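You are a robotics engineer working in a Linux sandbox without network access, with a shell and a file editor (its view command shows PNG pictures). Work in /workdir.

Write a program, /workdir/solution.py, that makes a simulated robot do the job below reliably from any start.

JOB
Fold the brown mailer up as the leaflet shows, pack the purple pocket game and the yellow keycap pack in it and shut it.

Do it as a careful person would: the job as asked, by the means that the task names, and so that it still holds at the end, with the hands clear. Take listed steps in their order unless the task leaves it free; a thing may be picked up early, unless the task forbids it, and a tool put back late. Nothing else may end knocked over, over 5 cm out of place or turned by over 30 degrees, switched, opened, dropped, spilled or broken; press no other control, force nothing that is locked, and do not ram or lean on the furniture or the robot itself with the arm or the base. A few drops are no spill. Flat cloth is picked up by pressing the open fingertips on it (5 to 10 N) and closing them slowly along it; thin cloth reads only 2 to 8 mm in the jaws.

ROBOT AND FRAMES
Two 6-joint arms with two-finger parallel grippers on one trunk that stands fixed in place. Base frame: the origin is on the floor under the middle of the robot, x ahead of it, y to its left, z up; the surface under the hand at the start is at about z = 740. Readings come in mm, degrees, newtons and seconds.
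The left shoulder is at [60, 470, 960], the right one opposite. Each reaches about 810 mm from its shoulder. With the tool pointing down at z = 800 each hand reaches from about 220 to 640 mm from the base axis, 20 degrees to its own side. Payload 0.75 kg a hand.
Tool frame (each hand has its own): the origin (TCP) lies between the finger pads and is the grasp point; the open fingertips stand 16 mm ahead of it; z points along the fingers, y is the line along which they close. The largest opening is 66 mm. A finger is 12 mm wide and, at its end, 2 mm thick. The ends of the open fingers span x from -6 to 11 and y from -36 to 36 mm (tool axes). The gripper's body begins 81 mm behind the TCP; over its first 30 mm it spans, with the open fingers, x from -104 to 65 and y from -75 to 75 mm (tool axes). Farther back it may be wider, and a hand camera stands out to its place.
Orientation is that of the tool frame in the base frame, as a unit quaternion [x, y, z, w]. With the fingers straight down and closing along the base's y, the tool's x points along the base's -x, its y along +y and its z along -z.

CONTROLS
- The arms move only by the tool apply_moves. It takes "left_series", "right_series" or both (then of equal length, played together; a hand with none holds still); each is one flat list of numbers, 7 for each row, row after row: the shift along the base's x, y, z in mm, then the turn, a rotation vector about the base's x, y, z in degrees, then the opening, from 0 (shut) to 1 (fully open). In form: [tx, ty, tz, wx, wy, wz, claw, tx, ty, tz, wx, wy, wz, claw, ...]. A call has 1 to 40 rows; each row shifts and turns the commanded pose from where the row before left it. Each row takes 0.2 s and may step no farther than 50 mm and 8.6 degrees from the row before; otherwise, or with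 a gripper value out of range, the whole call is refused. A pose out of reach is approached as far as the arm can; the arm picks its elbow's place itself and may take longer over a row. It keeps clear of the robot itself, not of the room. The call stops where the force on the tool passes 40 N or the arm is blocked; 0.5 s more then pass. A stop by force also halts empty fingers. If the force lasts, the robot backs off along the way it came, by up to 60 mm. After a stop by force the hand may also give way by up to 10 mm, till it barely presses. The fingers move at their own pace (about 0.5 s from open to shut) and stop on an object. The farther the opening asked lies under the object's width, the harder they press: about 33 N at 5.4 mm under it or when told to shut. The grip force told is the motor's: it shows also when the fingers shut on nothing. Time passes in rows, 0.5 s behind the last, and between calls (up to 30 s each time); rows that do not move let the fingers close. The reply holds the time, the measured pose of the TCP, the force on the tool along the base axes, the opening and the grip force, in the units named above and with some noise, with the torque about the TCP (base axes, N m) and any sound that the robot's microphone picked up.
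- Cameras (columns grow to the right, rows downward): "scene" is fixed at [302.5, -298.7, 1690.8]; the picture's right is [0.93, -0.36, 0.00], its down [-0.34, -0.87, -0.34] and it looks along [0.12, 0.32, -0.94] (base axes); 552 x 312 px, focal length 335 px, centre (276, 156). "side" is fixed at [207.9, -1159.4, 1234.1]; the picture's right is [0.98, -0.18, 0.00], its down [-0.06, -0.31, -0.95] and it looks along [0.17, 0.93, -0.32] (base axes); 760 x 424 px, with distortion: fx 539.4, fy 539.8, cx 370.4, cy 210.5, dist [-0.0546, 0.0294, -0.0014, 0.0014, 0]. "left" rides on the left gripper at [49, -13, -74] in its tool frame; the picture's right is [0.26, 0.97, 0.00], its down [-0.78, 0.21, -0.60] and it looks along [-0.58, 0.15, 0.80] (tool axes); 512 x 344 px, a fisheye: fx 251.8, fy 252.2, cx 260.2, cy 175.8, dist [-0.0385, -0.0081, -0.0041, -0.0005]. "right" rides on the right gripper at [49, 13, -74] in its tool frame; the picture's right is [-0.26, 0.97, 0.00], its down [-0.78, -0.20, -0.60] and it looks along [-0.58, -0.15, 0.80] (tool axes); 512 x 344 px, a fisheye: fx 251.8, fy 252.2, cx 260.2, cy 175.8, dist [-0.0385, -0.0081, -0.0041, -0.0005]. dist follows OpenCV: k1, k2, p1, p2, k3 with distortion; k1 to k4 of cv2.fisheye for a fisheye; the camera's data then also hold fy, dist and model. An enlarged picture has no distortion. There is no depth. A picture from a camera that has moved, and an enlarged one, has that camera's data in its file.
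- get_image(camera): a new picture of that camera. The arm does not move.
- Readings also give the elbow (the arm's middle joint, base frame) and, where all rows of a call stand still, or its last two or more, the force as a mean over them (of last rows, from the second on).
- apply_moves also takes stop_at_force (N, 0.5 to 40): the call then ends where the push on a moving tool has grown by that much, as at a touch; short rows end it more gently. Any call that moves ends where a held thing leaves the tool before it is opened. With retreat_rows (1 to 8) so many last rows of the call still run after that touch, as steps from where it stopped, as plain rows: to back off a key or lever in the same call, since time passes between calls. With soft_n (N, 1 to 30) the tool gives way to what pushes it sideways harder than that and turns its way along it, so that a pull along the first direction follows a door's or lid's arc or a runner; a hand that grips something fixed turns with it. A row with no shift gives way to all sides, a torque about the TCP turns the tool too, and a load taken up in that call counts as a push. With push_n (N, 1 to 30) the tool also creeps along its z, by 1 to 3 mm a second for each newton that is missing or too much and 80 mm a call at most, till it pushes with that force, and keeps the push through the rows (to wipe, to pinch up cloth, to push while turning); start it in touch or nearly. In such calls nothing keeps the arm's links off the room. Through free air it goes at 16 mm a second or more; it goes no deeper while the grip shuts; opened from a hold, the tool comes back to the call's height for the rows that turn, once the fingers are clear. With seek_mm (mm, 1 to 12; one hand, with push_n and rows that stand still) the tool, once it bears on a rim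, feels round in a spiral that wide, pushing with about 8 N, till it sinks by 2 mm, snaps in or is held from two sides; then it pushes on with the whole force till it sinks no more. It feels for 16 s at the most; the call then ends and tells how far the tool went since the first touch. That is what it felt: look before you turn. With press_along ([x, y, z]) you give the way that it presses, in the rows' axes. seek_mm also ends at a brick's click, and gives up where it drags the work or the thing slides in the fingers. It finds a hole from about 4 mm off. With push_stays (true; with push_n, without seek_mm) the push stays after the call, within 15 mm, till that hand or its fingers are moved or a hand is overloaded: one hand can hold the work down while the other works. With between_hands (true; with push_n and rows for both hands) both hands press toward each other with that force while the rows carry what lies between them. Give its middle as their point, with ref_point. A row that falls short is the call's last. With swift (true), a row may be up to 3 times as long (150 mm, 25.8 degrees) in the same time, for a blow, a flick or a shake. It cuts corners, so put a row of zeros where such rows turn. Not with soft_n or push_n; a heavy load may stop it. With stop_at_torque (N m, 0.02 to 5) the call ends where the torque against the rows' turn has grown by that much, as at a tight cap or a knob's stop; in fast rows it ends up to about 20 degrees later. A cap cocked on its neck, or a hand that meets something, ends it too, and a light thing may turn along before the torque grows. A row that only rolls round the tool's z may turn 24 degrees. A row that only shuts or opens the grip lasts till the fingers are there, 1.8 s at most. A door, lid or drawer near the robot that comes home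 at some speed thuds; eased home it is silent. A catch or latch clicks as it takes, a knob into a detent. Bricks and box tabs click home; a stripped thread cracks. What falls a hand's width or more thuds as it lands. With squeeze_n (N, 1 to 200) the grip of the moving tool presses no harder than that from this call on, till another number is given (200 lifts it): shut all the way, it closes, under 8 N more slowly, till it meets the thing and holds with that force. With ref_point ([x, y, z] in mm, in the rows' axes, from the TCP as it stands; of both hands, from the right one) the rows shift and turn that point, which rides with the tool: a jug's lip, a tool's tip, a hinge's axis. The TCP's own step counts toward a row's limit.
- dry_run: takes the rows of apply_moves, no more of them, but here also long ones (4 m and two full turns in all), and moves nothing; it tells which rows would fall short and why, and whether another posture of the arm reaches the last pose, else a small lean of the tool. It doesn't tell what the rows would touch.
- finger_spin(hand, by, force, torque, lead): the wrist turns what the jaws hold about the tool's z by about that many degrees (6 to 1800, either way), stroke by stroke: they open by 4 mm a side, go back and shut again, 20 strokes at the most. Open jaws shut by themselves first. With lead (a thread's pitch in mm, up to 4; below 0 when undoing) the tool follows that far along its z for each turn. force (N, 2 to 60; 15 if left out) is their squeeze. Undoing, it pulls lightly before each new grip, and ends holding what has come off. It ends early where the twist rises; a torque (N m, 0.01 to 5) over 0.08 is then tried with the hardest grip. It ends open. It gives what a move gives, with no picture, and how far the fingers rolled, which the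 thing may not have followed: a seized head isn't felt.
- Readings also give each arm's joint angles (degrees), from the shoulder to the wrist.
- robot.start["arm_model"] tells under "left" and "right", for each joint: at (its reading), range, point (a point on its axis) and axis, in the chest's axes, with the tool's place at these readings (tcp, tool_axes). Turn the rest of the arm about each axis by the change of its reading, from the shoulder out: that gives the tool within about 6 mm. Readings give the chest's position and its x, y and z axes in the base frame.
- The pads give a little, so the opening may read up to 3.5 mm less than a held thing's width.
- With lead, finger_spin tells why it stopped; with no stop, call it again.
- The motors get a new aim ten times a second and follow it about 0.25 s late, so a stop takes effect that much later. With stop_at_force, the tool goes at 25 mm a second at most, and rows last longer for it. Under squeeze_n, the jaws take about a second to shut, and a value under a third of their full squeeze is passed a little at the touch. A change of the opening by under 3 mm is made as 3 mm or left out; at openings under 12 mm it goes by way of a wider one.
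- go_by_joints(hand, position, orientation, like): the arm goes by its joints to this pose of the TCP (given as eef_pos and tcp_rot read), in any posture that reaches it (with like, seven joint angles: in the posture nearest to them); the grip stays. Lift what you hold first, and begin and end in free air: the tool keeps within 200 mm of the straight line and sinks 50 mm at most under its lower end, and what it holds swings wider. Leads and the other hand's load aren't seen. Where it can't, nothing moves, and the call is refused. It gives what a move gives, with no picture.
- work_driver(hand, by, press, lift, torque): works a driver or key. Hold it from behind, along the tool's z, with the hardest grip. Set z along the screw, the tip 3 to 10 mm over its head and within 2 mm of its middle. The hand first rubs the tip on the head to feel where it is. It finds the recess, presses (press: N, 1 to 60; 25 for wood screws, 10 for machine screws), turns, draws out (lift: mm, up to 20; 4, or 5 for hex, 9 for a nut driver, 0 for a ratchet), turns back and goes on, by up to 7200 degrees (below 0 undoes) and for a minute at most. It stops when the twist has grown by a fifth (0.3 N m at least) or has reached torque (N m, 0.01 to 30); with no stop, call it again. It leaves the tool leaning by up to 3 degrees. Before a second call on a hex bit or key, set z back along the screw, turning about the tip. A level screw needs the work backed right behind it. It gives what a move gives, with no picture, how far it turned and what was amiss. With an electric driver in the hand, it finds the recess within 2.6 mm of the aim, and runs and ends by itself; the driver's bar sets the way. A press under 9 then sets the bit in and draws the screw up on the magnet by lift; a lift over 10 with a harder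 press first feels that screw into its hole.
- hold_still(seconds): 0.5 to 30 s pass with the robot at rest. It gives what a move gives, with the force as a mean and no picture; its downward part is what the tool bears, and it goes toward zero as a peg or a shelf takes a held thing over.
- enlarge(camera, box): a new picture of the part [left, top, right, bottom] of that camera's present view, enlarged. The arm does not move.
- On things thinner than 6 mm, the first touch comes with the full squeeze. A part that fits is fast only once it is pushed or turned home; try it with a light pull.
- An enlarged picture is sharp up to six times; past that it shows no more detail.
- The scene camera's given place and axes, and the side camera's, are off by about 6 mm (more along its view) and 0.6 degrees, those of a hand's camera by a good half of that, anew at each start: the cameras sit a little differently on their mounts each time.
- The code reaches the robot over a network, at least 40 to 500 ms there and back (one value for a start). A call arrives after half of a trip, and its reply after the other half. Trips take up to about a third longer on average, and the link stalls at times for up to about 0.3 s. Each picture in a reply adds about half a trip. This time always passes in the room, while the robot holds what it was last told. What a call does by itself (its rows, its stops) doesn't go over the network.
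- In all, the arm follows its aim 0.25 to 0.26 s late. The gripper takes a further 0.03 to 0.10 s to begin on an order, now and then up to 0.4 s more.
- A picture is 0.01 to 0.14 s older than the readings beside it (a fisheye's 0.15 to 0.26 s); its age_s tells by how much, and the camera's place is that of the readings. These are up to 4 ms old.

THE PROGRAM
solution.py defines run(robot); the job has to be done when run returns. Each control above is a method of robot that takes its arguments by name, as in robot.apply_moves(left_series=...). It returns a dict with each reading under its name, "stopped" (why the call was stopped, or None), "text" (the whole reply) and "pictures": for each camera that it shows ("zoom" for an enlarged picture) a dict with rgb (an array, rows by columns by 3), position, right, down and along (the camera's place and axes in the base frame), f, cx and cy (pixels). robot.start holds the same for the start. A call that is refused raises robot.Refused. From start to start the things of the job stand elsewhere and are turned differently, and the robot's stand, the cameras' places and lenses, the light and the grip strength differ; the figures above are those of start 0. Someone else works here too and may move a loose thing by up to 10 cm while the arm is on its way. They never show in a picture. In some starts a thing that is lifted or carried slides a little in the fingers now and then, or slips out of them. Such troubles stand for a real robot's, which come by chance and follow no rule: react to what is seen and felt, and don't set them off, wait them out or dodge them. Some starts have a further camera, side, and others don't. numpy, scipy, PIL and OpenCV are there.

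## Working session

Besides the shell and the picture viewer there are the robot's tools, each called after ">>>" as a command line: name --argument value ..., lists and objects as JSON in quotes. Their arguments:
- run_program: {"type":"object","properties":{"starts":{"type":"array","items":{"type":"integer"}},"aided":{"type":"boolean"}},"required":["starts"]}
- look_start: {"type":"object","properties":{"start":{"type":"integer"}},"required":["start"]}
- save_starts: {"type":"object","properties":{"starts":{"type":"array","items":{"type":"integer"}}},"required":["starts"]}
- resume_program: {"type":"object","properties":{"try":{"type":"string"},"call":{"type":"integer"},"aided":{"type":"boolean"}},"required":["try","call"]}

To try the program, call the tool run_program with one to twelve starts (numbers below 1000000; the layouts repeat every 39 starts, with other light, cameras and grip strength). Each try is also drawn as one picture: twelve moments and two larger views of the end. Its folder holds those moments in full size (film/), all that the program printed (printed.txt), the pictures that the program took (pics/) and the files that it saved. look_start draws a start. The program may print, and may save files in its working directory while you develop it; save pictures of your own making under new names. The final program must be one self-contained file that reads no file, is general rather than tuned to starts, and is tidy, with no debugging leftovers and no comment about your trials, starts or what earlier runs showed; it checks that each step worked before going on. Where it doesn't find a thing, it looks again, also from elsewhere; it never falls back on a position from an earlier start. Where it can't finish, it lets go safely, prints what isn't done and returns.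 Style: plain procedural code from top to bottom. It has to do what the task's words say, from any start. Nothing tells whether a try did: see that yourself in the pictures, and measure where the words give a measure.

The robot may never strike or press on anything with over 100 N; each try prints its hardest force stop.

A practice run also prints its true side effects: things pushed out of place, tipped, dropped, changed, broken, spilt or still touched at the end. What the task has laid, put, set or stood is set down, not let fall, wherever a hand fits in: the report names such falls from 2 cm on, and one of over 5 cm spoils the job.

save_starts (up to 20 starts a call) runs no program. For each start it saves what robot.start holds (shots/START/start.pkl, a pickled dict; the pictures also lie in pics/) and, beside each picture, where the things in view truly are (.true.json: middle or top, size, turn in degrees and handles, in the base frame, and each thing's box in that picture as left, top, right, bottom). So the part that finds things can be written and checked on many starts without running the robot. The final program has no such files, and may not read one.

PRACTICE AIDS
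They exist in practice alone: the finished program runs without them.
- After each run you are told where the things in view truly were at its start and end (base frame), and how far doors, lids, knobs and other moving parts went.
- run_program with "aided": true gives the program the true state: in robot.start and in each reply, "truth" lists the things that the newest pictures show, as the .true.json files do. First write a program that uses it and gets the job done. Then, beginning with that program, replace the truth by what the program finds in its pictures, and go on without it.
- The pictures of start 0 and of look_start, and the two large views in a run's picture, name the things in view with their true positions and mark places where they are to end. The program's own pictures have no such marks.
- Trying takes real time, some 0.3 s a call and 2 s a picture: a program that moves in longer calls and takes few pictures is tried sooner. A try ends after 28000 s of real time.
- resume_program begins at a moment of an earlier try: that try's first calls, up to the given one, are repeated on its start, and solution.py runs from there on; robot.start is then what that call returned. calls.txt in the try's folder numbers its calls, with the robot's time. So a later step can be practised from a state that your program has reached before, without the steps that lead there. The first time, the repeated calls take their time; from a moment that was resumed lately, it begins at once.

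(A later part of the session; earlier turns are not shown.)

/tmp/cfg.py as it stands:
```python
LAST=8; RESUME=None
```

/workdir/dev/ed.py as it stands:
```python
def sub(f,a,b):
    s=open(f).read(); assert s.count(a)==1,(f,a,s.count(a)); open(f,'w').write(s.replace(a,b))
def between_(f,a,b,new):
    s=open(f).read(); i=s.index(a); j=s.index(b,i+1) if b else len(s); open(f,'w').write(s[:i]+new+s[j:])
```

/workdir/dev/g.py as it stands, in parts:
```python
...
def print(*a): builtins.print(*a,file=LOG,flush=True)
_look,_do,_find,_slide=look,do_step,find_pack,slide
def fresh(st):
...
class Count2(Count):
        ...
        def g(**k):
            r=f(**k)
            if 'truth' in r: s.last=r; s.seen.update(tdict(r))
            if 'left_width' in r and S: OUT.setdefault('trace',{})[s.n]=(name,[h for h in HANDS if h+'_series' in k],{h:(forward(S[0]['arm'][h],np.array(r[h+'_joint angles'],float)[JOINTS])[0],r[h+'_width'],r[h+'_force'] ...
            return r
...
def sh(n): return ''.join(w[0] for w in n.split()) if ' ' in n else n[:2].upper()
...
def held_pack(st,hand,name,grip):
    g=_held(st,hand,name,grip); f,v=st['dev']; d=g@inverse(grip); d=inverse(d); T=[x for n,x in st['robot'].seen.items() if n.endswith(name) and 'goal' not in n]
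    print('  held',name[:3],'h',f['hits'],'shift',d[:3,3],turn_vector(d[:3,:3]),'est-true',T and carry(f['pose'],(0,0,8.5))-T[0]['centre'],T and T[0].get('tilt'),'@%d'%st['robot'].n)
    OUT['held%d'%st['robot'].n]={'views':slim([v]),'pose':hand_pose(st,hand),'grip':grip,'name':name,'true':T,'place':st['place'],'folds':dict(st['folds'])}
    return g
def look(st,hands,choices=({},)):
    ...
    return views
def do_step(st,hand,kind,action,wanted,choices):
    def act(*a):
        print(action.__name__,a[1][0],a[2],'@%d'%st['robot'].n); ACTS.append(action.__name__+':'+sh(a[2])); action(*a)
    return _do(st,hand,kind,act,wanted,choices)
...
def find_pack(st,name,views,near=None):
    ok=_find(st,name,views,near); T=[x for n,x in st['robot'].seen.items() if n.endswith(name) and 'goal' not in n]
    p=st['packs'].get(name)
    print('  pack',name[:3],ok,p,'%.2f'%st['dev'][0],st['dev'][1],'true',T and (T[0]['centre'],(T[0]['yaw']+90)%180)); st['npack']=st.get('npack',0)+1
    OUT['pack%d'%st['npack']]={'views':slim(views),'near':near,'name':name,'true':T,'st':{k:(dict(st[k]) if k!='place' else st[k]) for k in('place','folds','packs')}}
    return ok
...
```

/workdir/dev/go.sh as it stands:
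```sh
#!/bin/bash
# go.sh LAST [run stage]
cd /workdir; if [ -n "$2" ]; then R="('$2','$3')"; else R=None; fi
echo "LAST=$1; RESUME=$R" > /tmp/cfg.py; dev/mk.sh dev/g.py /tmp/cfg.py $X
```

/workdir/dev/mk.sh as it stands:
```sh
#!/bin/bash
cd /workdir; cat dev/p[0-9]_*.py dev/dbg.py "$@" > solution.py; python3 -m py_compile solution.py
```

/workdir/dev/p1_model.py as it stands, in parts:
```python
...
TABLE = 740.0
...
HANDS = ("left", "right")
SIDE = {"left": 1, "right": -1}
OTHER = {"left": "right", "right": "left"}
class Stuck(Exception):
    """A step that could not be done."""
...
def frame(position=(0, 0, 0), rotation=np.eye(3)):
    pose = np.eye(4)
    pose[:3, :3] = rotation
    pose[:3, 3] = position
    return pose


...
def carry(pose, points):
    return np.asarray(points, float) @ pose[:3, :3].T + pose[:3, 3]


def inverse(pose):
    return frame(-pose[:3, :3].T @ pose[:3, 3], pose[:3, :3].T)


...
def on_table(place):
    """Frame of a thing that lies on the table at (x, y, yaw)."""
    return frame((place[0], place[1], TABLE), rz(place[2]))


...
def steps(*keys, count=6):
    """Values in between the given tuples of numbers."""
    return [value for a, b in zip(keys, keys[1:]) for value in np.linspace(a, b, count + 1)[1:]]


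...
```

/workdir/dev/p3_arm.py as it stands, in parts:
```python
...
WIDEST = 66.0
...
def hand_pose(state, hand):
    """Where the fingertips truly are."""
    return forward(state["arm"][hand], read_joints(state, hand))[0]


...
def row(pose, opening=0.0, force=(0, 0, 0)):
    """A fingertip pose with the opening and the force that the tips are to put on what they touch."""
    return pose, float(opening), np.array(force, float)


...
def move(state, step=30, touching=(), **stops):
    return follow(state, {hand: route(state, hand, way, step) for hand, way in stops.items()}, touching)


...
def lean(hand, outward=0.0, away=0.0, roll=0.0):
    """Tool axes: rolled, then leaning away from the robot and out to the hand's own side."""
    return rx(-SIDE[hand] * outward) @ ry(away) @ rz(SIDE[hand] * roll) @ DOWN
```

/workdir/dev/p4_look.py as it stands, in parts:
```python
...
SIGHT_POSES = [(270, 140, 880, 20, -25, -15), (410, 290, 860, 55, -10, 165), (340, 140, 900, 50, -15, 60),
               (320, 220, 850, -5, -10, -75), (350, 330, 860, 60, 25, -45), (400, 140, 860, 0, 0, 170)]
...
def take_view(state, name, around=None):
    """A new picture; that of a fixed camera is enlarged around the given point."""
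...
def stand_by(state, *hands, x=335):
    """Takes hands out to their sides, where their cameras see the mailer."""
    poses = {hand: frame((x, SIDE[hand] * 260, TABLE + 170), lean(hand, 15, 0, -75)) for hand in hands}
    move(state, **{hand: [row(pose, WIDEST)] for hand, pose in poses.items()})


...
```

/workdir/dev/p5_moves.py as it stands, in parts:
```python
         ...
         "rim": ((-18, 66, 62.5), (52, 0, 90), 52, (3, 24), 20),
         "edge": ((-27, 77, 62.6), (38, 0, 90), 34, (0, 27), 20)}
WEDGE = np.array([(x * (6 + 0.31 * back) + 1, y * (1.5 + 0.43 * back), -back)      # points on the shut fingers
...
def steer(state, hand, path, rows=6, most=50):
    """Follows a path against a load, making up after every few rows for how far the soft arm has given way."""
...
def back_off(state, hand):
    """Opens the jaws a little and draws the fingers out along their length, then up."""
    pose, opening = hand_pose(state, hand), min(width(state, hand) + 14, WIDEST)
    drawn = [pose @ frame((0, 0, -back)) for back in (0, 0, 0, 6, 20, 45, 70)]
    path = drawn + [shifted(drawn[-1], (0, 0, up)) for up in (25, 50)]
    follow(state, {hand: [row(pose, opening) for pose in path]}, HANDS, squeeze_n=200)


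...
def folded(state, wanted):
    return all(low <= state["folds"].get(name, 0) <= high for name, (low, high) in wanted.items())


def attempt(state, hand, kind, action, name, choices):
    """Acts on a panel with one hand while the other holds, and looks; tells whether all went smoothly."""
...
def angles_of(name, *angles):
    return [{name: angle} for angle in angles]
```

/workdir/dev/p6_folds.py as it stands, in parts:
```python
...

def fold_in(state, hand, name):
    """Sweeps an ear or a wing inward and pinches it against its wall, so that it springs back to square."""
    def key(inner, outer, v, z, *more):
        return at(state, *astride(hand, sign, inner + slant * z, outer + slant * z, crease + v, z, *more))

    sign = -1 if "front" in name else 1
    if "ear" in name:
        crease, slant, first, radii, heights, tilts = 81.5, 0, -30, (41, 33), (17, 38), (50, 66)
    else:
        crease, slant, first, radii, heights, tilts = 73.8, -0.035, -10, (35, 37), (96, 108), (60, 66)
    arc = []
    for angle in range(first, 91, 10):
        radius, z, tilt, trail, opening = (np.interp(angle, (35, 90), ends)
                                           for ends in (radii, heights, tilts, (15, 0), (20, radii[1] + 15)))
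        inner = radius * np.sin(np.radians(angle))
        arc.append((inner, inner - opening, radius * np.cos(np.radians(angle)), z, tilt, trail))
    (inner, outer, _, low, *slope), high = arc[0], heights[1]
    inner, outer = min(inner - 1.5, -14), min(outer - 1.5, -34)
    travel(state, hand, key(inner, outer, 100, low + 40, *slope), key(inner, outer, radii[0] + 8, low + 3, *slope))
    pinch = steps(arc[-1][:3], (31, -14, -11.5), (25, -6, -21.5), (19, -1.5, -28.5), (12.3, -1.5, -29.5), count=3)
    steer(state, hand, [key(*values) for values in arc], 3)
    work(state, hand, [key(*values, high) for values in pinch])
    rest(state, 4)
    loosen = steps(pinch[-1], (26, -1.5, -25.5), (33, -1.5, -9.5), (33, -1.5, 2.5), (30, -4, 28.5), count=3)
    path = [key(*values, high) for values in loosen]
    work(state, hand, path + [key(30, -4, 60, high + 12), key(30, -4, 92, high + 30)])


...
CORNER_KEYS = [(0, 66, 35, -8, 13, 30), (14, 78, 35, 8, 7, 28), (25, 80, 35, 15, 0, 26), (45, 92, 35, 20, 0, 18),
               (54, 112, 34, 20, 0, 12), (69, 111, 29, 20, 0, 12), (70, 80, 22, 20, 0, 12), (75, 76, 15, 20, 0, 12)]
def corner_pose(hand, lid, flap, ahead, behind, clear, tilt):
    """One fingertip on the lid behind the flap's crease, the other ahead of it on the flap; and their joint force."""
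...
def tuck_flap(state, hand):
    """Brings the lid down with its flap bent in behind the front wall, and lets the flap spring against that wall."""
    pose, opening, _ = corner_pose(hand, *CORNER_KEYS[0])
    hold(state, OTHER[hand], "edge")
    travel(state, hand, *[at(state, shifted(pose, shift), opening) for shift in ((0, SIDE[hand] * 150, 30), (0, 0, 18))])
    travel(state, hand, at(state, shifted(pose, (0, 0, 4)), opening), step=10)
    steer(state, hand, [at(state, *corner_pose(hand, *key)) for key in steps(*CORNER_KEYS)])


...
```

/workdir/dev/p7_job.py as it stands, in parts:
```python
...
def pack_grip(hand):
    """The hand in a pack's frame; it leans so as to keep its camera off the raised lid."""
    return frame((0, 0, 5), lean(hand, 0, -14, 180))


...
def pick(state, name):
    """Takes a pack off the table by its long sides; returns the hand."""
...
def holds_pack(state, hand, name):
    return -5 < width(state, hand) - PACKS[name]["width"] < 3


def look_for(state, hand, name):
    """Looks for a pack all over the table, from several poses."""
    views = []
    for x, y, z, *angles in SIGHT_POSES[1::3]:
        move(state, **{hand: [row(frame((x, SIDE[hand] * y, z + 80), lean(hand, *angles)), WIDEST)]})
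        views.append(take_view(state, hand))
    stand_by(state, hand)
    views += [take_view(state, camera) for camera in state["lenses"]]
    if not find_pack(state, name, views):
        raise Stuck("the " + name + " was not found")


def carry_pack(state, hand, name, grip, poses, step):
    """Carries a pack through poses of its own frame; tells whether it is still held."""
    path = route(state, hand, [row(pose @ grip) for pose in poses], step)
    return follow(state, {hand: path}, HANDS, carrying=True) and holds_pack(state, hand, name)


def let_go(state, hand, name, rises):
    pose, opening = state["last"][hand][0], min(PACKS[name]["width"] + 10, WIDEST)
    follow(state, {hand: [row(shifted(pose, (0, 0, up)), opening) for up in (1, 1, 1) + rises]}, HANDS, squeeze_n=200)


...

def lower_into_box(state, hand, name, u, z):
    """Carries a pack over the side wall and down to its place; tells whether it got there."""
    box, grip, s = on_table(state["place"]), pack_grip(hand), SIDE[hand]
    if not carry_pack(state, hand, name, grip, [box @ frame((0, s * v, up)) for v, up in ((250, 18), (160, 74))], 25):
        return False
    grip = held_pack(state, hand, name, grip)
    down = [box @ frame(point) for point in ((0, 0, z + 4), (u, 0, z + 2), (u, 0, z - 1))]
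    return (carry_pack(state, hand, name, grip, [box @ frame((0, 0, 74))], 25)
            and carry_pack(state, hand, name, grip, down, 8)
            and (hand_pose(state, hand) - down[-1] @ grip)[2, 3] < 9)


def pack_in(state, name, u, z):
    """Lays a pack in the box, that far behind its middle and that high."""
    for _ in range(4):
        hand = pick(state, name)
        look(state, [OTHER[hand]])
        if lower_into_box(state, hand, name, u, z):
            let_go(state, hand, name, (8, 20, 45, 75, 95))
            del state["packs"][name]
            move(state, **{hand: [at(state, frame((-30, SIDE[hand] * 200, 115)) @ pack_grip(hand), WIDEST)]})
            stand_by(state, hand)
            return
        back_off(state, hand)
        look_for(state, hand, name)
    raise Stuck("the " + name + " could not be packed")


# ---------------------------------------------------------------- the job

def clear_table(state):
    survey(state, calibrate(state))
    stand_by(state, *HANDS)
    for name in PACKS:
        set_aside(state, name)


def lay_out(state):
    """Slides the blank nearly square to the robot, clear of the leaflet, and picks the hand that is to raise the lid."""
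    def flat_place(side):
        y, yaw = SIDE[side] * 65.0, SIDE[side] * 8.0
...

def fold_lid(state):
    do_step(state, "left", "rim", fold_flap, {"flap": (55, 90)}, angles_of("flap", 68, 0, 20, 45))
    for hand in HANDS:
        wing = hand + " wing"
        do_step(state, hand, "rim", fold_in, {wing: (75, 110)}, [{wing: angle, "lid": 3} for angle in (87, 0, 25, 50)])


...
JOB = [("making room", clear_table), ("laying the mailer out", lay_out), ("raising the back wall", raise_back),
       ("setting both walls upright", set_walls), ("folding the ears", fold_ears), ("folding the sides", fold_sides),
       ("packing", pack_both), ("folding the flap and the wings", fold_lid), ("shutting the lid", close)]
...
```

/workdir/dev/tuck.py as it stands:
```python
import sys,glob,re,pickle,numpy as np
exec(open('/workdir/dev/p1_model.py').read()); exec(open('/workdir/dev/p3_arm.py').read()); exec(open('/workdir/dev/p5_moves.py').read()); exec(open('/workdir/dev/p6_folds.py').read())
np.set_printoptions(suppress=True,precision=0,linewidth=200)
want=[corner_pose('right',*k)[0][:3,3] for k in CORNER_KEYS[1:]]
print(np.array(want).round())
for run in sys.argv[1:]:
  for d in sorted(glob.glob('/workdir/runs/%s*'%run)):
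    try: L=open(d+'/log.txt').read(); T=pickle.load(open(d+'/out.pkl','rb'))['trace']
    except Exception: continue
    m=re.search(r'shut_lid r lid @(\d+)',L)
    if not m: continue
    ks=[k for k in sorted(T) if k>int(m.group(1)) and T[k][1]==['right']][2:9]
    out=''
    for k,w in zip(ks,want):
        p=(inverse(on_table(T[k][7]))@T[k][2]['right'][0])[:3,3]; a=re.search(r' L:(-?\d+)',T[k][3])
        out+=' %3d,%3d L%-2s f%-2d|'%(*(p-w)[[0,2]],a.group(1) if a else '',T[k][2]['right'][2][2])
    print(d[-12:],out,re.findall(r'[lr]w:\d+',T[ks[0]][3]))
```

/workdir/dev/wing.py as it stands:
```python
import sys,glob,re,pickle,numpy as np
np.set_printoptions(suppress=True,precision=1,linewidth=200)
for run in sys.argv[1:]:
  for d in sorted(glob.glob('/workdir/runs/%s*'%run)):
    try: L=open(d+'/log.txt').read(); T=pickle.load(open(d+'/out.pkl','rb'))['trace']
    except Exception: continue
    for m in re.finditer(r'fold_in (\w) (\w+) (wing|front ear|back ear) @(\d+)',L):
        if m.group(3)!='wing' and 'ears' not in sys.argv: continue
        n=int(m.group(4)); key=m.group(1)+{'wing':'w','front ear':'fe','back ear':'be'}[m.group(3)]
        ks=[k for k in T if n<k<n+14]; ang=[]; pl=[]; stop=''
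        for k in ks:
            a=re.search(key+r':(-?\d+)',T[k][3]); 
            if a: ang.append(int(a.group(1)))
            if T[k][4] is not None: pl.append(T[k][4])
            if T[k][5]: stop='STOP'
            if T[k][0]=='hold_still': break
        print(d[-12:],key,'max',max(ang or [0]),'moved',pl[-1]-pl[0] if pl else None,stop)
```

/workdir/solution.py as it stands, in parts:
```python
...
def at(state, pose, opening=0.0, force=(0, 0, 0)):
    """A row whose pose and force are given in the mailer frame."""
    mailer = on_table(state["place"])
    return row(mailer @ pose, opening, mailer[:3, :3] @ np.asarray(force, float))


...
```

```bash
cd /workdir/dev; cat > /tmp/e.py <<'E'
import sys; sys.path.insert(0,'/workdir/dev')
from ed import *
between_('p7_job.py','def fold_lid','JOB = ','''def fold_wings(state):
    """Folds both wings; one short of square would catch on its wall, so a pinch that went amiss is repeated."""
    for hand in HANDS:
        wing = hand + " wing"
        choices = [{wing: angle, "lid": 3} for angle in (87, 0, 25, 50)]
        for _ in range(3):
            if attempt(state, hand, "rim", fold_in, wing, choices):
                break
        do_step(state, hand, "rim", fold_in, {wing: (75, 110)}, choices)


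def fold_lid(state):
    do_step(state, "left", "rim", fold_flap, {"flap": (55, 90)}, angles_of("flap", 68, 0, 20, 45))
    fold_wings(state)


def close(state):
    choices = [{"lid": lid, "flap": flap} for lid, flap in
               ((91, 88), (79, 94), (68, 103), (5, 75), (20, 75), (38, 70), (52, 70), (62, 70), (72, 15))]
    choices += [{"lid": 66, "flap": 95, hand + " wing": 0} for hand in HANDS]
    for _ in range(5):
        smooth = attempt(state, "right", None, shut_lid, "lid", choices)
        if smooth and folded(state, {"lid": (83, 100), "flap": (80, 100)}):
            return
        if state["folds"]["lid"] < 20:
            fold_wings(state)
    raise Stuck("the lid would not shut")


''')
sub('p6_folds.py','steer(state, hand, [at(state, *corner_pose(hand, *key)) for key in steps(*CORNER_KEYS)])','steer(state, hand, [at(state, *corner_pose(hand, *key)) for key in steps(*CORNER_KEYS)], most=14)')
between_('p7_job.py','def lower_into_box','# ---------------------------------------------------------------- the job','''def lower_into_box(state, hand, name, u, z):
    """Carries a pack over the side wall and down to its place, anew if it meets a wall; tells whether it is there."""
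    def through(step, *points):
        return carry_pack(state, hand, name, grip, [on_table(state["place"]) @ frame(point) for point in points], step)

    grip, beside = pack_grip(hand), (0, SIDE[hand] * 160, 74)
    way = [(0, SIDE[hand] * 250, 18), beside]
    for _ in range(3):
        if not through(25, *way):
            return False
        look(state, [OTHER[hand]])
        grip = held_pack(state, hand, name, grip)
        if through(25, (0, 0, 74)) and through(8, (0, 0, z + 4), (u, 0, z + 2), (u, 0, z - 1)):
            if (hand_pose(state, hand) @ inverse(grip))[2, 3] < TABLE + z + 8:
                return True
        if not holds_pack(state, hand, name):
            return False
        way = [(0, 0, 74), beside]
    raise Stuck("the " + name + " would not go in")


def in_box(state, point):
    return (np.abs(carry(inverse(on_table(state["place"])), (*point[:2], 0))[:2]) < (50, 75)).all()


def pack_in(state, name, u, z):
    """Lays a pack in the box, that far behind its middle and that high; one that slips is looked for."""
    for _ in range(4):
        hand = pick(state, name)
        look(state, [OTHER[hand]])
        if lower_into_box(state, hand, name, u, z):
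            let_go(state, hand, name, (8, 20, 45, 75, 95))
            move(state, **{hand: [at(state, frame((-30, SIDE[hand] * 200, 115)) @ pack_grip(hand), WIDEST)]})
            stand_by(state, hand)
            break
        over_box = in_box(state, hand_pose(state, hand)[:3, 3])
        back_off(state, hand)
        stand_by(state, hand)
        found = look_for(state, hand, name)
        if over_box and (not found or in_box(state, state["packs"][name])):
            break
    else:
        raise Stuck("the " + name + " could not be packed")
    del state["packs"][name]


''')
between_('p7_job.py','def look_for','def carry_pack','''def look_for(state, hand, name):
    """Looks for a pack all over the table, from several poses; tells whether it was found."""
    views = []
    for x, y, z, *angles in SIGHT_POSES[1::3]:
        move(state, **{hand: [row(frame((x, SIDE[hand] * y, z + 80), lean(hand, *angles)), WIDEST)]})
        views.append(take_view(state, hand))
    stand_by(state, hand)
    return find_pack(state, name, views + [take_view(state, camera) for camera in state["lenses"]])


''')
E
python3 /tmp/e.py; python3 - <<'E'
s=open('/workdir/dev/g.py').read()
a=s.index('def do_step'); b=s.index('_rs,_pa')
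s=s[:a]+'''def attempt(st,hand,kind,action,name,choices):
    def act(*a):
        print(action.__name__,a[1][0],a[2],'@%d'%st['robot'].n); ACTS.append(action.__name__+':'+sh(a[2])); action(*a)
    return _at(st,hand,kind,act,name,choices)
'''+s[b:]
s=s.replace('_look,_do,_find,_slide=look,do_step,find_pack,slide','_look,_at,_find,_slide=look,attempt,find_pack,slide')
open('/workdir/dev/g.py','w').write(s)
E
./go.sh 8; grep CK ../runs/084_start16[125]/log.txt ../runs/084_start170/log.txt | grep "CK [56]"
```

```text
../runs/084_start161/log.txt:CK 5 281 t 754.5
../runs/084_start161/log.txt:CK 6 313 t 838.3
../runs/084_start162/log.txt:CK 5 244 t 774.0
../runs/084_start162/log.txt:CK 6 276 t 868.9
../runs/084_start165/log.txt:CK 5 244 t 668.0
../runs/084_start165/log.txt:CK 6 275 t 740.8
../runs/084_start170/log.txt:CK 5 293 t 774.5
../runs/084_start170/log.txt:CK 6 329 t 864.6
```

>>> resume_program --try "084_start162" --call 244 --aided true

```text
start 162: the program ran to its end; ended at 1134 s after 120 calls; force stops 0; side effects: none; picture: runs/085_start162/film.png
truly, at the start (base frame, mm): brown mailer middle [268.0, -62.0, 741.0], turned -81.0 degrees; purple pocket game middle [383.0, 259.0, 748.0], turned 4.0 degrees; brown mailer inside top [272.0, -62.0, 743.0], turned -81.0 degrees; yellow keycap pack middle [376.0, -308.0, 748.0], turned 93.0 degrees; brown mailer right back ear middle [363.0, -151.0, 741.0], turned to 0.0 degrees (shut 90.0, open 0.0); brown mailer right wall top middle [291.0, -204.0, 741.0], turned to 0.0 degrees (shut 90.0, open 0.0); brown mailer right inner wall middle [296.0, -235.0, 741.0], turned to 0.0 degrees (shut 90.0, open 0.0); brown mailer right outer wall middle [286.0, -173.0, 741.0], turned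 to -0.0 degrees (shut 90.0, open 0.0); brown mailer right lid wing middle [442.0, -128.0, 741.0], turned to 0.0 degrees (shut 90.0, open 0.0); brown mailer back wall middle [348.0, -50.0, 741.0], turned to -0.0 degrees (shut 90.0, open 0.0); brown mailer right front ear middle [206.0, -177.0, 741.0], turned to -0.0 degrees (shut 90.0, open 0.0); brown mailer lid middle [427.0, -37.0, 741.0], turned to -0.0 degrees (shut 90.0, open 0.0); brown mailer left wall top middle [245.0, 80.0, 741.0], turned to 0.0 degrees (shut 90.0, open 0.0); brown mailer left outer wall middle [250.0, 48.0, 741.0], turned to -0.0 degrees (shut 90.0, open 0.0); brown mailer left back ear middle [330.0, 52.0, 741.0], turned to 0.0 degrees (shut 90.0, open 0.0); brown mailer left inner wall middle [240.0, 110.0, 741.0], turned to 0.0 degrees (shut 90.0, open 0.0)
truly, at the end (base frame, mm): brown mailer middle [410.0, -1.0, 741.0], turned -87.0 degrees; purple pocket game middle [415.0, -1.0, 751.0], turned 93.0 degrees; brown mailer inside top [414.0, -1.0, 743.0], turned -87.0 degrees; yellow keycap pack middle [415.0, -3.0, 768.0], turned -87.0 degrees; brown mailer left wall top middle [406.0, 79.0, 798.0], turned to 93.5 degrees (shut 90.0, open 0.0); brown mailer right wall top middle [415.0, -81.0, 798.0], turned to 94.1 degrees (shut 90.0, open 0.0); brown mailer left front ear middle [376.0, 77.0, 769.0], turned to 89.4 degrees (shut 90.0, open 0.0); brown mailer left outer wall middle [405.0, 82.0, 770.0], turned to 89.5 degrees (shut 90.0, open 0.0); brown mailer right front ear middle [385.0, -83.0, 769.0], turned to 89.5 degrees (shut 90.0, open 0.0); brown mailer left inner wall middle [406.0, 75.0, 770.0], turned to 85.7 degrees (shut 90.0, open 0.0); brown mailer left lid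 wing middle [407.0, 70.0, 775.0], turned to 91.7 degrees (shut 90.0, open 0.0); brown mailer right outer wall middle [415.0, -85.0, 770.0], turned to 89.5 degrees (shut 90.0, open 0.0); brown mailer left back ear middle [435.0, 80.0, 768.0], turned to 89.5 degrees (shut 90.0, open 0.0); brown mailer right inner wall middle [414.0, -78.0, 770.0], turned to 85.1 degrees (shut 90.0, open 0.0); brown mailer right lid wing middle [415.0, -72.0, 775.0], turned to 92.9 degrees (shut 90.0, open 0.0); brown mailer right back ear middle [444.0, -80.0, 768.0], turned to 89.5 degrees (shut 90.0, open 0.0)
truly, parts that move: brown mailer right back ear turns from 90 (shut) to 0 (open) degrees: 0 at the start, -39.4 to 159 on the way, 89.5 at the end; brown mailer right wall top turns from 90 (shut) to 0 (open) degrees: 0 at the start, -0.5 to 99 on the way, 94.1 at the end; brown mailer right inner wall turns from 90 (shut) to 0 (open) degrees: 0 at the start, 0 to 108.9 on the way, 85.1 at the end; brown mailer right outer wall turns from 90 (shut) to 0 (open) degrees: -0 at the start, -0.2 to 90.5 on the way, 89.5 at the end; brown mailer right lid wing turns from 90 (shut) to 0 (open) degrees: 0 at the start, -4.9 to 157.1 on the way, 92.9 at the end; brown mailer back wall turns from 90 (shut) to 0 (open) degrees: -0 at the start, -0.1 to 151.7 on the way, 91.1 at the end; brown mailer right front ear turns from 90 (shut) to 0 (open) degrees: -0 at the start, -31.3 to 161.2 on the way, 89.5 at the end; brown mailer lid turns from 90 (shut) to 0 (open) degrees: -0 at the start, -3.3 to 91.5 on the way, 91.5 at the end
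DONE retries {'fold_in:rw': 2} ['scene', 'right', 'left'] right
```

>>> resume_program --try "084_start165" --call 275 --aided true

```text
start 165: the program ran to its end; ended at 939 s after 74 calls; force stops 0; side effects: none; picture: runs/086_start165/film.png
truly, at the start (base frame, mm): brown mailer middle [313.0, -56.0, 741.0], turned -65.0 degrees; purple pocket game middle [393.0, 180.0, 748.0], turned -12.0 degrees; brown mailer inside top [317.0, -54.0, 743.0], turned -65.0 degrees; yellow keycap pack middle [370.0, -384.0, 748.0], turned -172.0 degrees; brown mailer right inner wall middle [386.0, -215.0, 741.0], turned to 0.0 degrees (shut 90.0, open 0.0); brown mailer right wall top middle [373.0, -187.0, 741.0], turned to 0.0 degrees (shut 90.0, open 0.0); brown mailer left back ear middle [342.0, 71.0, 741.0], turned to 0.0 degrees (shut 90.0, open 0.0); brown mailer left lid wing middle [421.0, 96.0, 741.0], turned to 0.0 degrees (shut 90.0, open 0.0); brown mailer right outer wall middle [360.0, -158.0, 741.0], turned to -0.0 degrees (shut 90.0, open 0.0); brown mailer left outer wall middle [266.0, 46.0, 741.0], turned to -0.0 degrees (shut 90.0, open 0.0); brown mailer left wall top middle [253.0, 75.0, 741.0], turned to 0.0 degrees (shut 90.0, open 0.0); brown mailer left inner wall middle [240.0, 103.0, 741.0], turned to 0.0 degrees (shut 90.0, open 0.0); brown mailer right front ear middle [284.0, -183.0, 741.0], turned to -0.0 degrees (shut 90.0, open 0.0); brown mailer back wall middle [387.0, -22.0, 741.0], turned to -0.0 degrees (shut 90.0, open 0.0); brown mailer lid middle [459.0, 11.0, 741.0], turned to -0.0 degrees (shut 90.0, open 0.0); brown mailer right back ear middle [428.0, -116.0, 741.0], turned to 0.0 degrees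 (shut 90.0, open 0.0)
truly, at the end (base frame, mm): brown mailer middle [388.0, 2.0, 741.0], turned -93.0 degrees; purple pocket game middle [393.0, 2.0, 751.0], turned 87.0 degrees; brown mailer inside top [392.0, 2.0, 743.0], turned -93.0 degrees; yellow keycap pack middle [392.0, 0.0, 768.0], turned -93.0 degrees; brown mailer right wall top middle [383.0, -78.0, 798.0], turned to 94.7 degrees (shut 90.0, open 0.0); brown mailer left wall top middle [392.0, 82.0, 798.0], turned to 93.5 degrees (shut 90.0, open 0.0); brown mailer left front ear middle [362.0, 83.0, 769.0], turned to 89.5 degrees (shut 90.0, open 0.0); brown mailer right outer wall middle [383.0, -82.0, 770.0], turned to 89.5 degrees (shut 90.0, open 0.0); brown mailer right front ear middle [354.0, -77.0, 769.0], turned to 89.5 degrees (shut 90.0, open 0.0); brown mailer left outer wall middle [392.0, 85.0, 770.0], turned to 89.5 degrees (shut 90.0, open 0.0); brown mailer right inner wall middle [384.0, -75.0, 770.0], turned to 84.6 degrees (shut 90.0, open 0.0); brown mailer right lid wing middle [385.0, -69.0, 775.0], turned to 92.4 degrees (shut 90.0, open 0.0); brown mailer left inner wall middle [391.0, 78.0, 770.0], turned to 85.8 degrees (shut 90.0, open 0.0); brown mailer left lid wing middle [392.0, 73.0, 775.0], turned to 91.7 degrees (shut 90.0, open 0.0); brown mailer right back ear middle [412.0, -80.0, 768.0], turned to 89.5 degrees (shut 90.0, open 0.0); brown mailer left back ear middle [421.0, 80.0, 768.0], turned to 89.5 degrees (shut 90.0, open 0.0)
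truly, parts that move: brown mailer right inner wall turns from 90 (shut) to 0 (open) degrees: 0 at the start, 0 to 107.4 on the way, 84.6 at the end; brown mailer right wall top turns from 90 (shut) to 0 (open) degrees: 0 at the start, -0.5 to 99 on the way, 94.7 at the end; brown mailer left back ear turns from 90 (shut) to 0 (open) degrees: 0 at the start, -39.8 to 157.9 on the way, 89.5 at the end; brown mailer left lid wing turns from 90 (shut) to 0 (open) degrees: 0 at the start, 0 to 157.3 on the way, 91.7 at the end; brown mailer right outer wall turns from 90 (shut) to 0 (open) degrees: -0 at the start, -0.2 to 90.5 on the way, 89.5 at the end; brown mailer left outer wall turns from 90 (shut) to 0 (open) degrees: -0 at the start, -2.2 to 90.5 on the way, 89.5 at the end; brown mailer left wall top turns from 90 (shut) to 0 (open) degrees: 0 at the start, -0.4 to 98.8 on the way, 93.5 at the end; brown mailer left inner wall turns from 90 (shut) to 0 (open) degrees: 0 at the start, 0 to 107.6 on the way, 85.8 at the end
DONE retries {} ['scene', 'right', 'left'] right
```

```bash
cd /workdir; python3 dev/wing.py 085 086; python3 dev/tuck.py 085 086 | tail -2; cat runs/085*/log.txt runs/086*/log.txt | cut -c1-130
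```

```text
085_start162 lw max 156 moved [0. 0. 0.] 
085_start162 rw max 138 moved [7. 6. 6.] 
085_start162 rw max 157 moved [3. 2. 3.] 
086_start165 lw max 157 moved [ 1. -1.  0.] 
086_start165 rw max 158 moved [2. 1. 1.] 
085_start162   -2, -2 L11 f2 |   0,  2 L19 f3 |  -1,  0 L41 f2 |   0, -1 L50 f1 |   2,  1 L63 f2 |   0, -2 L67 f0 |   0,  0 L71 f0 | ['lw:91', 'rw:92']
086_start165   -4, -4 L11 f-1|   0,  2 L21 f3 |  -3,  0 L43 f0 |   1,  1 L48 f2 |   1,  1 L64 f2 |   1, -2 L67 f0 |   1,  1 L70 f2 | ['lw:91', 'rw:92']
resumed ('084_start162', '5')
  pack poc True [382.  423.9  -1. ] 0.86 147 true ([390.0, 419.0, 748.0], 179.0)
  L28 [396   1  -3] h485 d[-4.1  6.7  0.2] t0 rt 87/93 ri 92/86
  L29 [396   1  -3] h488 d[-4.   6.6  0.2] t0 lt 87/92 li 92/86 rt 87/93
  held poc h 72 shift [ 2.8 -0.7 -1.5] [ 0.3 -1.5 -0.2] est-true [-6.1  4.4 -1.2] 0 @257
  pack key True [ 380.5 -425.2   -0.2] 0.91 139 true ([381.0, -432.0, 748.0], 179.0)
  L30 [396   0  -2] h348 d[-3.7  6.   1. ] t0 lt 87/92 li 92/86
  L31 [396   0  -3] h356 d[-4.4  5.7  0.4] t0 rt 87/93 ri 92/86 lt 87/92
  held key h 85 shift [ 0.2  0.3 -0.5] [-0.   0.2  0.1] est-true [-3.2  5.9 -0.5] 0 @275
CK 6 280 t 872.7
  L32 [396  -1  -2] h387 d[-4.   5.4  0.5] t0 rt 87/93 ri 92/86 lt 87/92 li 92/86
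  L33 [397   0  -3] h331 d[-3.8  6.3  0.1] t0 rt 87/94 ri 92/86 lt 87/92 li 92/86
fold_flap l flap @286
  L34 [398  -1  -3] h352 d[-3.5  5.3  0.7] t0 rt 87/94 ri 92/85 FL 69/68 lt 87/92 li 92/86
fold_in l left wing @296
  L35 [397  -1  -3] h364 d[-3.9  4.8  1.1] t0 rt 87/95 ri 92/84 LI -2/-1 lt 87/92 li 92/86
  L36 [396   0  -4] h462 d[-3.5  6.6 -0.5] t0 lt 87/92 li 92/86 rt 87/94 ri 92/84
  L37 [398  -2  -3] h455 d[-3.9  6.5 -0.4] t0 lt 87/94 li 92/86 lw 97/91 rt 87/94 ri 92/84
fold_in r right wing @315
  L38 [404   3   2] h453 d[-3.4  6.4  0.2] t0 lt 87/94 li 92/85 LI 1/1 rt 87/94 ri 92/84
fold_in r right wing @326
  L39 [406   6   5] h439 d[-3.4  6.5  0.6] t0 lt 87/94 li 92/85 LI 0/0 rt 87/94 ri 92/85
CK 7 337 t 1048.6
shut_lid r lid @337
  L40 [406   5   3] h468 d[-3.   6.4  0.6] t0 lt 87/93 lw 97/91 li 92/85 rw 86/92 rt 87/94
  L41 [406   9   3] h424 d[-2.7  9.7 -0. ] t2 lt 87/93 li 92/85 lw 97/91 rt 87/94 ri 92/85
  L42 [407   5   4] h455 d[-3.4  6.2  0.6] t0 lt 87/93 rt 87/94 li 92/85 lw 97/91 ri 92/85 rw 86/92
CK 8 364 t 1132.6
resumed ('084_start165', '6')
  L32 [388   0  -4] h362 d[-2.3 -2.6  0.8] t0 rt 87/93 ri 92/85 lt 87/92 li 92/86
  L33 [388   0  -4] h381 d[-1.9 -2.8  0.5] t0 rt 87/94 ri 92/84 lt 87/92 li 92/86
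fold_flap l flap @281
  L34 [388  -1  -5] h424 d[-2.3 -4.   0.4] t0 rt 87/95 ri 92/84 FL 68/68 lt 87/92 li 92/86
fold_in l left wing @291
  L35 [387  -1  -5] h410 d[-1.5 -3.4  0.3] t0 rt 87/94 ri 92/84 LI -1/-1 lt 87/92 li 92/86
  L36 [386  -1  -5] h339 d[-1.6 -2.2  0.2] t0 lt 87/92 li 92/86 rt 87/94 ri 92/84
  L37 [388  -2  -5] h337 d[-1.4 -2.6 -1. ] t0 lt 87/94 li 92/86 lw 96/91 rt 87/94 ri 92/84
fold_in r right wing @310
  L38 [388   0  -3] h397 d[-1.8 -2.5 -0. ] t0 lt 87/94 li 92/85 lw 96/91 LI 2/1 rt 87/94 ri 92/84
CK 7 321 t 865.0
shut_lid r lid @321
  L39 [387   0  -4] h419 d[-1.9 -2.  -0.2] t0 lt 87/93 lw 96/91 li 92/85 rw 86/92 rt 87/94
  L40 [387   4  -3] h376 d[-1.8  0.8  0.2] t2 lt 87/93 li 92/85 lw 96/91 rt 87/94 ri 92/84
  L41 [385  -1  -3] h495 d[-2.7 -3.2 -0.1] t0 rt 87/94 lt 87/93 ri 92/84 rw 86/92 li 92/85 lw 96/91
CK 8 349 t 938.4
```

```bash
cd /workdir/dev; python3 - <<'E'
import sys; sys.path.insert(0,'/workdir/dev')
from ed import *
sub('p5_moves.py','34, (0, 27), 20)','34, (3, 27), 20)')
E
cat > /tmp/x.py <<'E'
import inspect
_src=open('/workdir/dev/p6_folds.py').read(); _a=_src.index('def fold_in'); _b=_src.index('# ------',_a)
exec(_src[_a:_b].replace('def fold_in','def weak_in').replace('(25, -6, -21.5), (19, -1.5, -28.5), (12.3, -1.5, -29.5)','(27, -4, -18)').replace('(26, -1.5, -25.5), ',''))
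def fold_lid2(state):
    do_step(state, "left", "rim", fold_flap, {"flap": (55, 90)}, angles_of("flap", 68, 0, 20, 45))
    for hand,f in (('left',fold_in),('right',weak_in)):
        wing = hand + " wing"
        attempt(state, hand, "rim", f, wing, [{wing: angle, "lid": 3} for angle in (87, 0, 25, 50)])
JOB[7]=('x',fold_lid2)
E
X=/tmp/x.py ./go.sh 8
```

```text
(no output)
```

>>> resume_program --try "084_start165" --call 275 --aided true

```text
start 165: the program ran to its end; ended at 1797 s after 376 calls; force stops 2, the hardest at 44 N; side effects: mailer left dust is still touched; mailer left roll is still touched; picture: runs/087_start165/film.png
truly, at the start (base frame, mm): brown mailer middle [313.0, -56.0, 741.0], turned -65.0 degrees; purple pocket game middle [393.0, 180.0, 748.0], turned -12.0 degrees; brown mailer inside top [317.0, -54.0, 743.0], turned -65.0 degrees; yellow keycap pack middle [370.0, -384.0, 748.0], turned -172.0 degrees; brown mailer right inner wall middle [386.0, -215.0, 741.0], turned to 0.0 degrees (shut 90.0, open 0.0); brown mailer right wall top middle [373.0, -187.0, 741.0], turned to 0.0 degrees (shut 90.0, open 0.0); brown mailer left back ear middle [342.0, 71.0, 741.0], turned to 0.0 degrees (shut 90.0, open 0.0); brown mailer left lid wing middle [421.0, 96.0, 741.0], turned to 0.0 degrees (shut 90.0, open 0.0); brown mailer right outer wall middle [360.0, -158.0, 741.0], turned to -0.0 degrees (shut 90.0, open 0.0); brown mailer left outer wall middle [266.0, 46.0, 741.0], turned to -0.0 degrees (shut 90.0, open 0.0); brown mailer left wall top middle [253.0, 75.0, 741.0], turned to 0.0 degrees (shut 90.0, open 0.0); brown mailer left inner wall middle [240.0, 103.0, 741.0], turned to 0.0 degrees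 (shut 90.0, open 0.0); brown mailer right front ear middle [284.0, -183.0, 741.0], turned to -0.0 degrees (shut 90.0, open 0.0); brown mailer back wall middle [387.0, -22.0, 741.0], turned to -0.0 degrees (shut 90.0, open 0.0); brown mailer lid middle [459.0, 11.0, 741.0], turned to -0.0 degrees (shut 90.0, open 0.0); brown mailer right back ear middle [428.0, -116.0, 741.0], turned to 0.0 degrees (shut 90.0, open 0.0)
truly, at the end (base frame, mm): brown mailer middle [404.0, 175.0, 741.0], turned -131.0 degrees; purple pocket game middle [406.0, 169.0, 751.0], turned 50.0 degrees; brown mailer inside top [407.0, 173.0, 743.0], turned -131.0 degrees; yellow keycap pack middle [404.0, 167.0, 768.0], turned -130.0 degrees; brown mailer left wall top middle [456.0, 235.0, 798.0], turned to 94.7 degrees (shut 90.0, open 0.0); brown mailer left inner wall middle [454.0, 233.0, 770.0], turned to 85.2 degrees (shut 90.0, open 0.0); brown mailer left outer wall middle [458.0, 238.0, 770.0], turned to 90.2 degrees (shut 90.0, open 0.0); brown mailer left lid wing middle [472.0, 208.0, 848.0], turned to 97.3 degrees (shut 90.0, open 0.0); brown mailer front wall middle [364.0, 210.0, 770.0], turned to 90.0 degrees (shut 90.0, open 0.0); brown mailer back wall middle [444.0, 140.0, 770.0], turned to 88.7 degrees (shut 90.0, open 0.0); brown mailer lid middle [441.0, 143.0, 849.0], turned to 5.7 degrees (shut 90.0, open 0.0); brown mailer tuck flap middle [420.0, 161.0, 906.0], turned to 72.0 degrees (shut 90.0, open 0.0); brown mailer right wall top middle [351.0, 115.0, 798.0], turned to 94.9 degrees (shut 90.0, open 0.0); brown mailer right lid wing middle [381.0, 104.0, 848.0], turned to 98.7 degrees (shut 90.0, open 0.0); brown mailer right inner wall middle [354.0, 118.0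, 770.0], turned to 84.4 degrees (shut 90.0, open 0.0); brown mailer right outer wall middle [349.0, 112.0, 770.0], turned to 89.5 degrees (shut 90.0, open 0.0)
truly, parts that move: brown mailer right inner wall turns from 90 (shut) to 0 (open) degrees: 0 at the start, 0 to 85.9 on the way, 84.4 at the end; brown mailer right wall top turns from 90 (shut) to 0 (open) degrees: 0 at the start, 0 to 96.3 on the way, 94.9 at the end; brown mailer left back ear turns from 90 (shut) to 0 (open) degrees: 0 at the start, 0 to 89.5 on the way, 89.4 at the end; brown mailer left lid wing turns from 90 (shut) to 0 (open) degrees: 0 at the start, 0 to 162.9 on the way, 97.3 at the end; brown mailer right outer wall turns from 90 (shut) to 0 (open) degrees: -0 at the start, -0 to 90.5 on the way, 89.5 at the end; brown mailer left outer wall turns from 90 (shut) to 0 (open) degrees: -0 at the start, -0 to 90.5 on the way, 90.2 at the end; brown mailer left wall top turns from 90 (shut) to 0 (open) degrees: 0 at the start, 0 to 95 on the way, 94.7 at the end; brown mailer left inner wall turns from 90 (shut) to 0 (open) degrees: 0 at the start, 0 to 86.6 on the way, 85.2 at the end
FAILED in 8: <run_path>.Stuck: the lid would not shut retries {'fold_in:lw': 6, 'shut_lid:LI': 5, 'fold_in:rw': 5} ['scene', 'right', 'left'] right
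```

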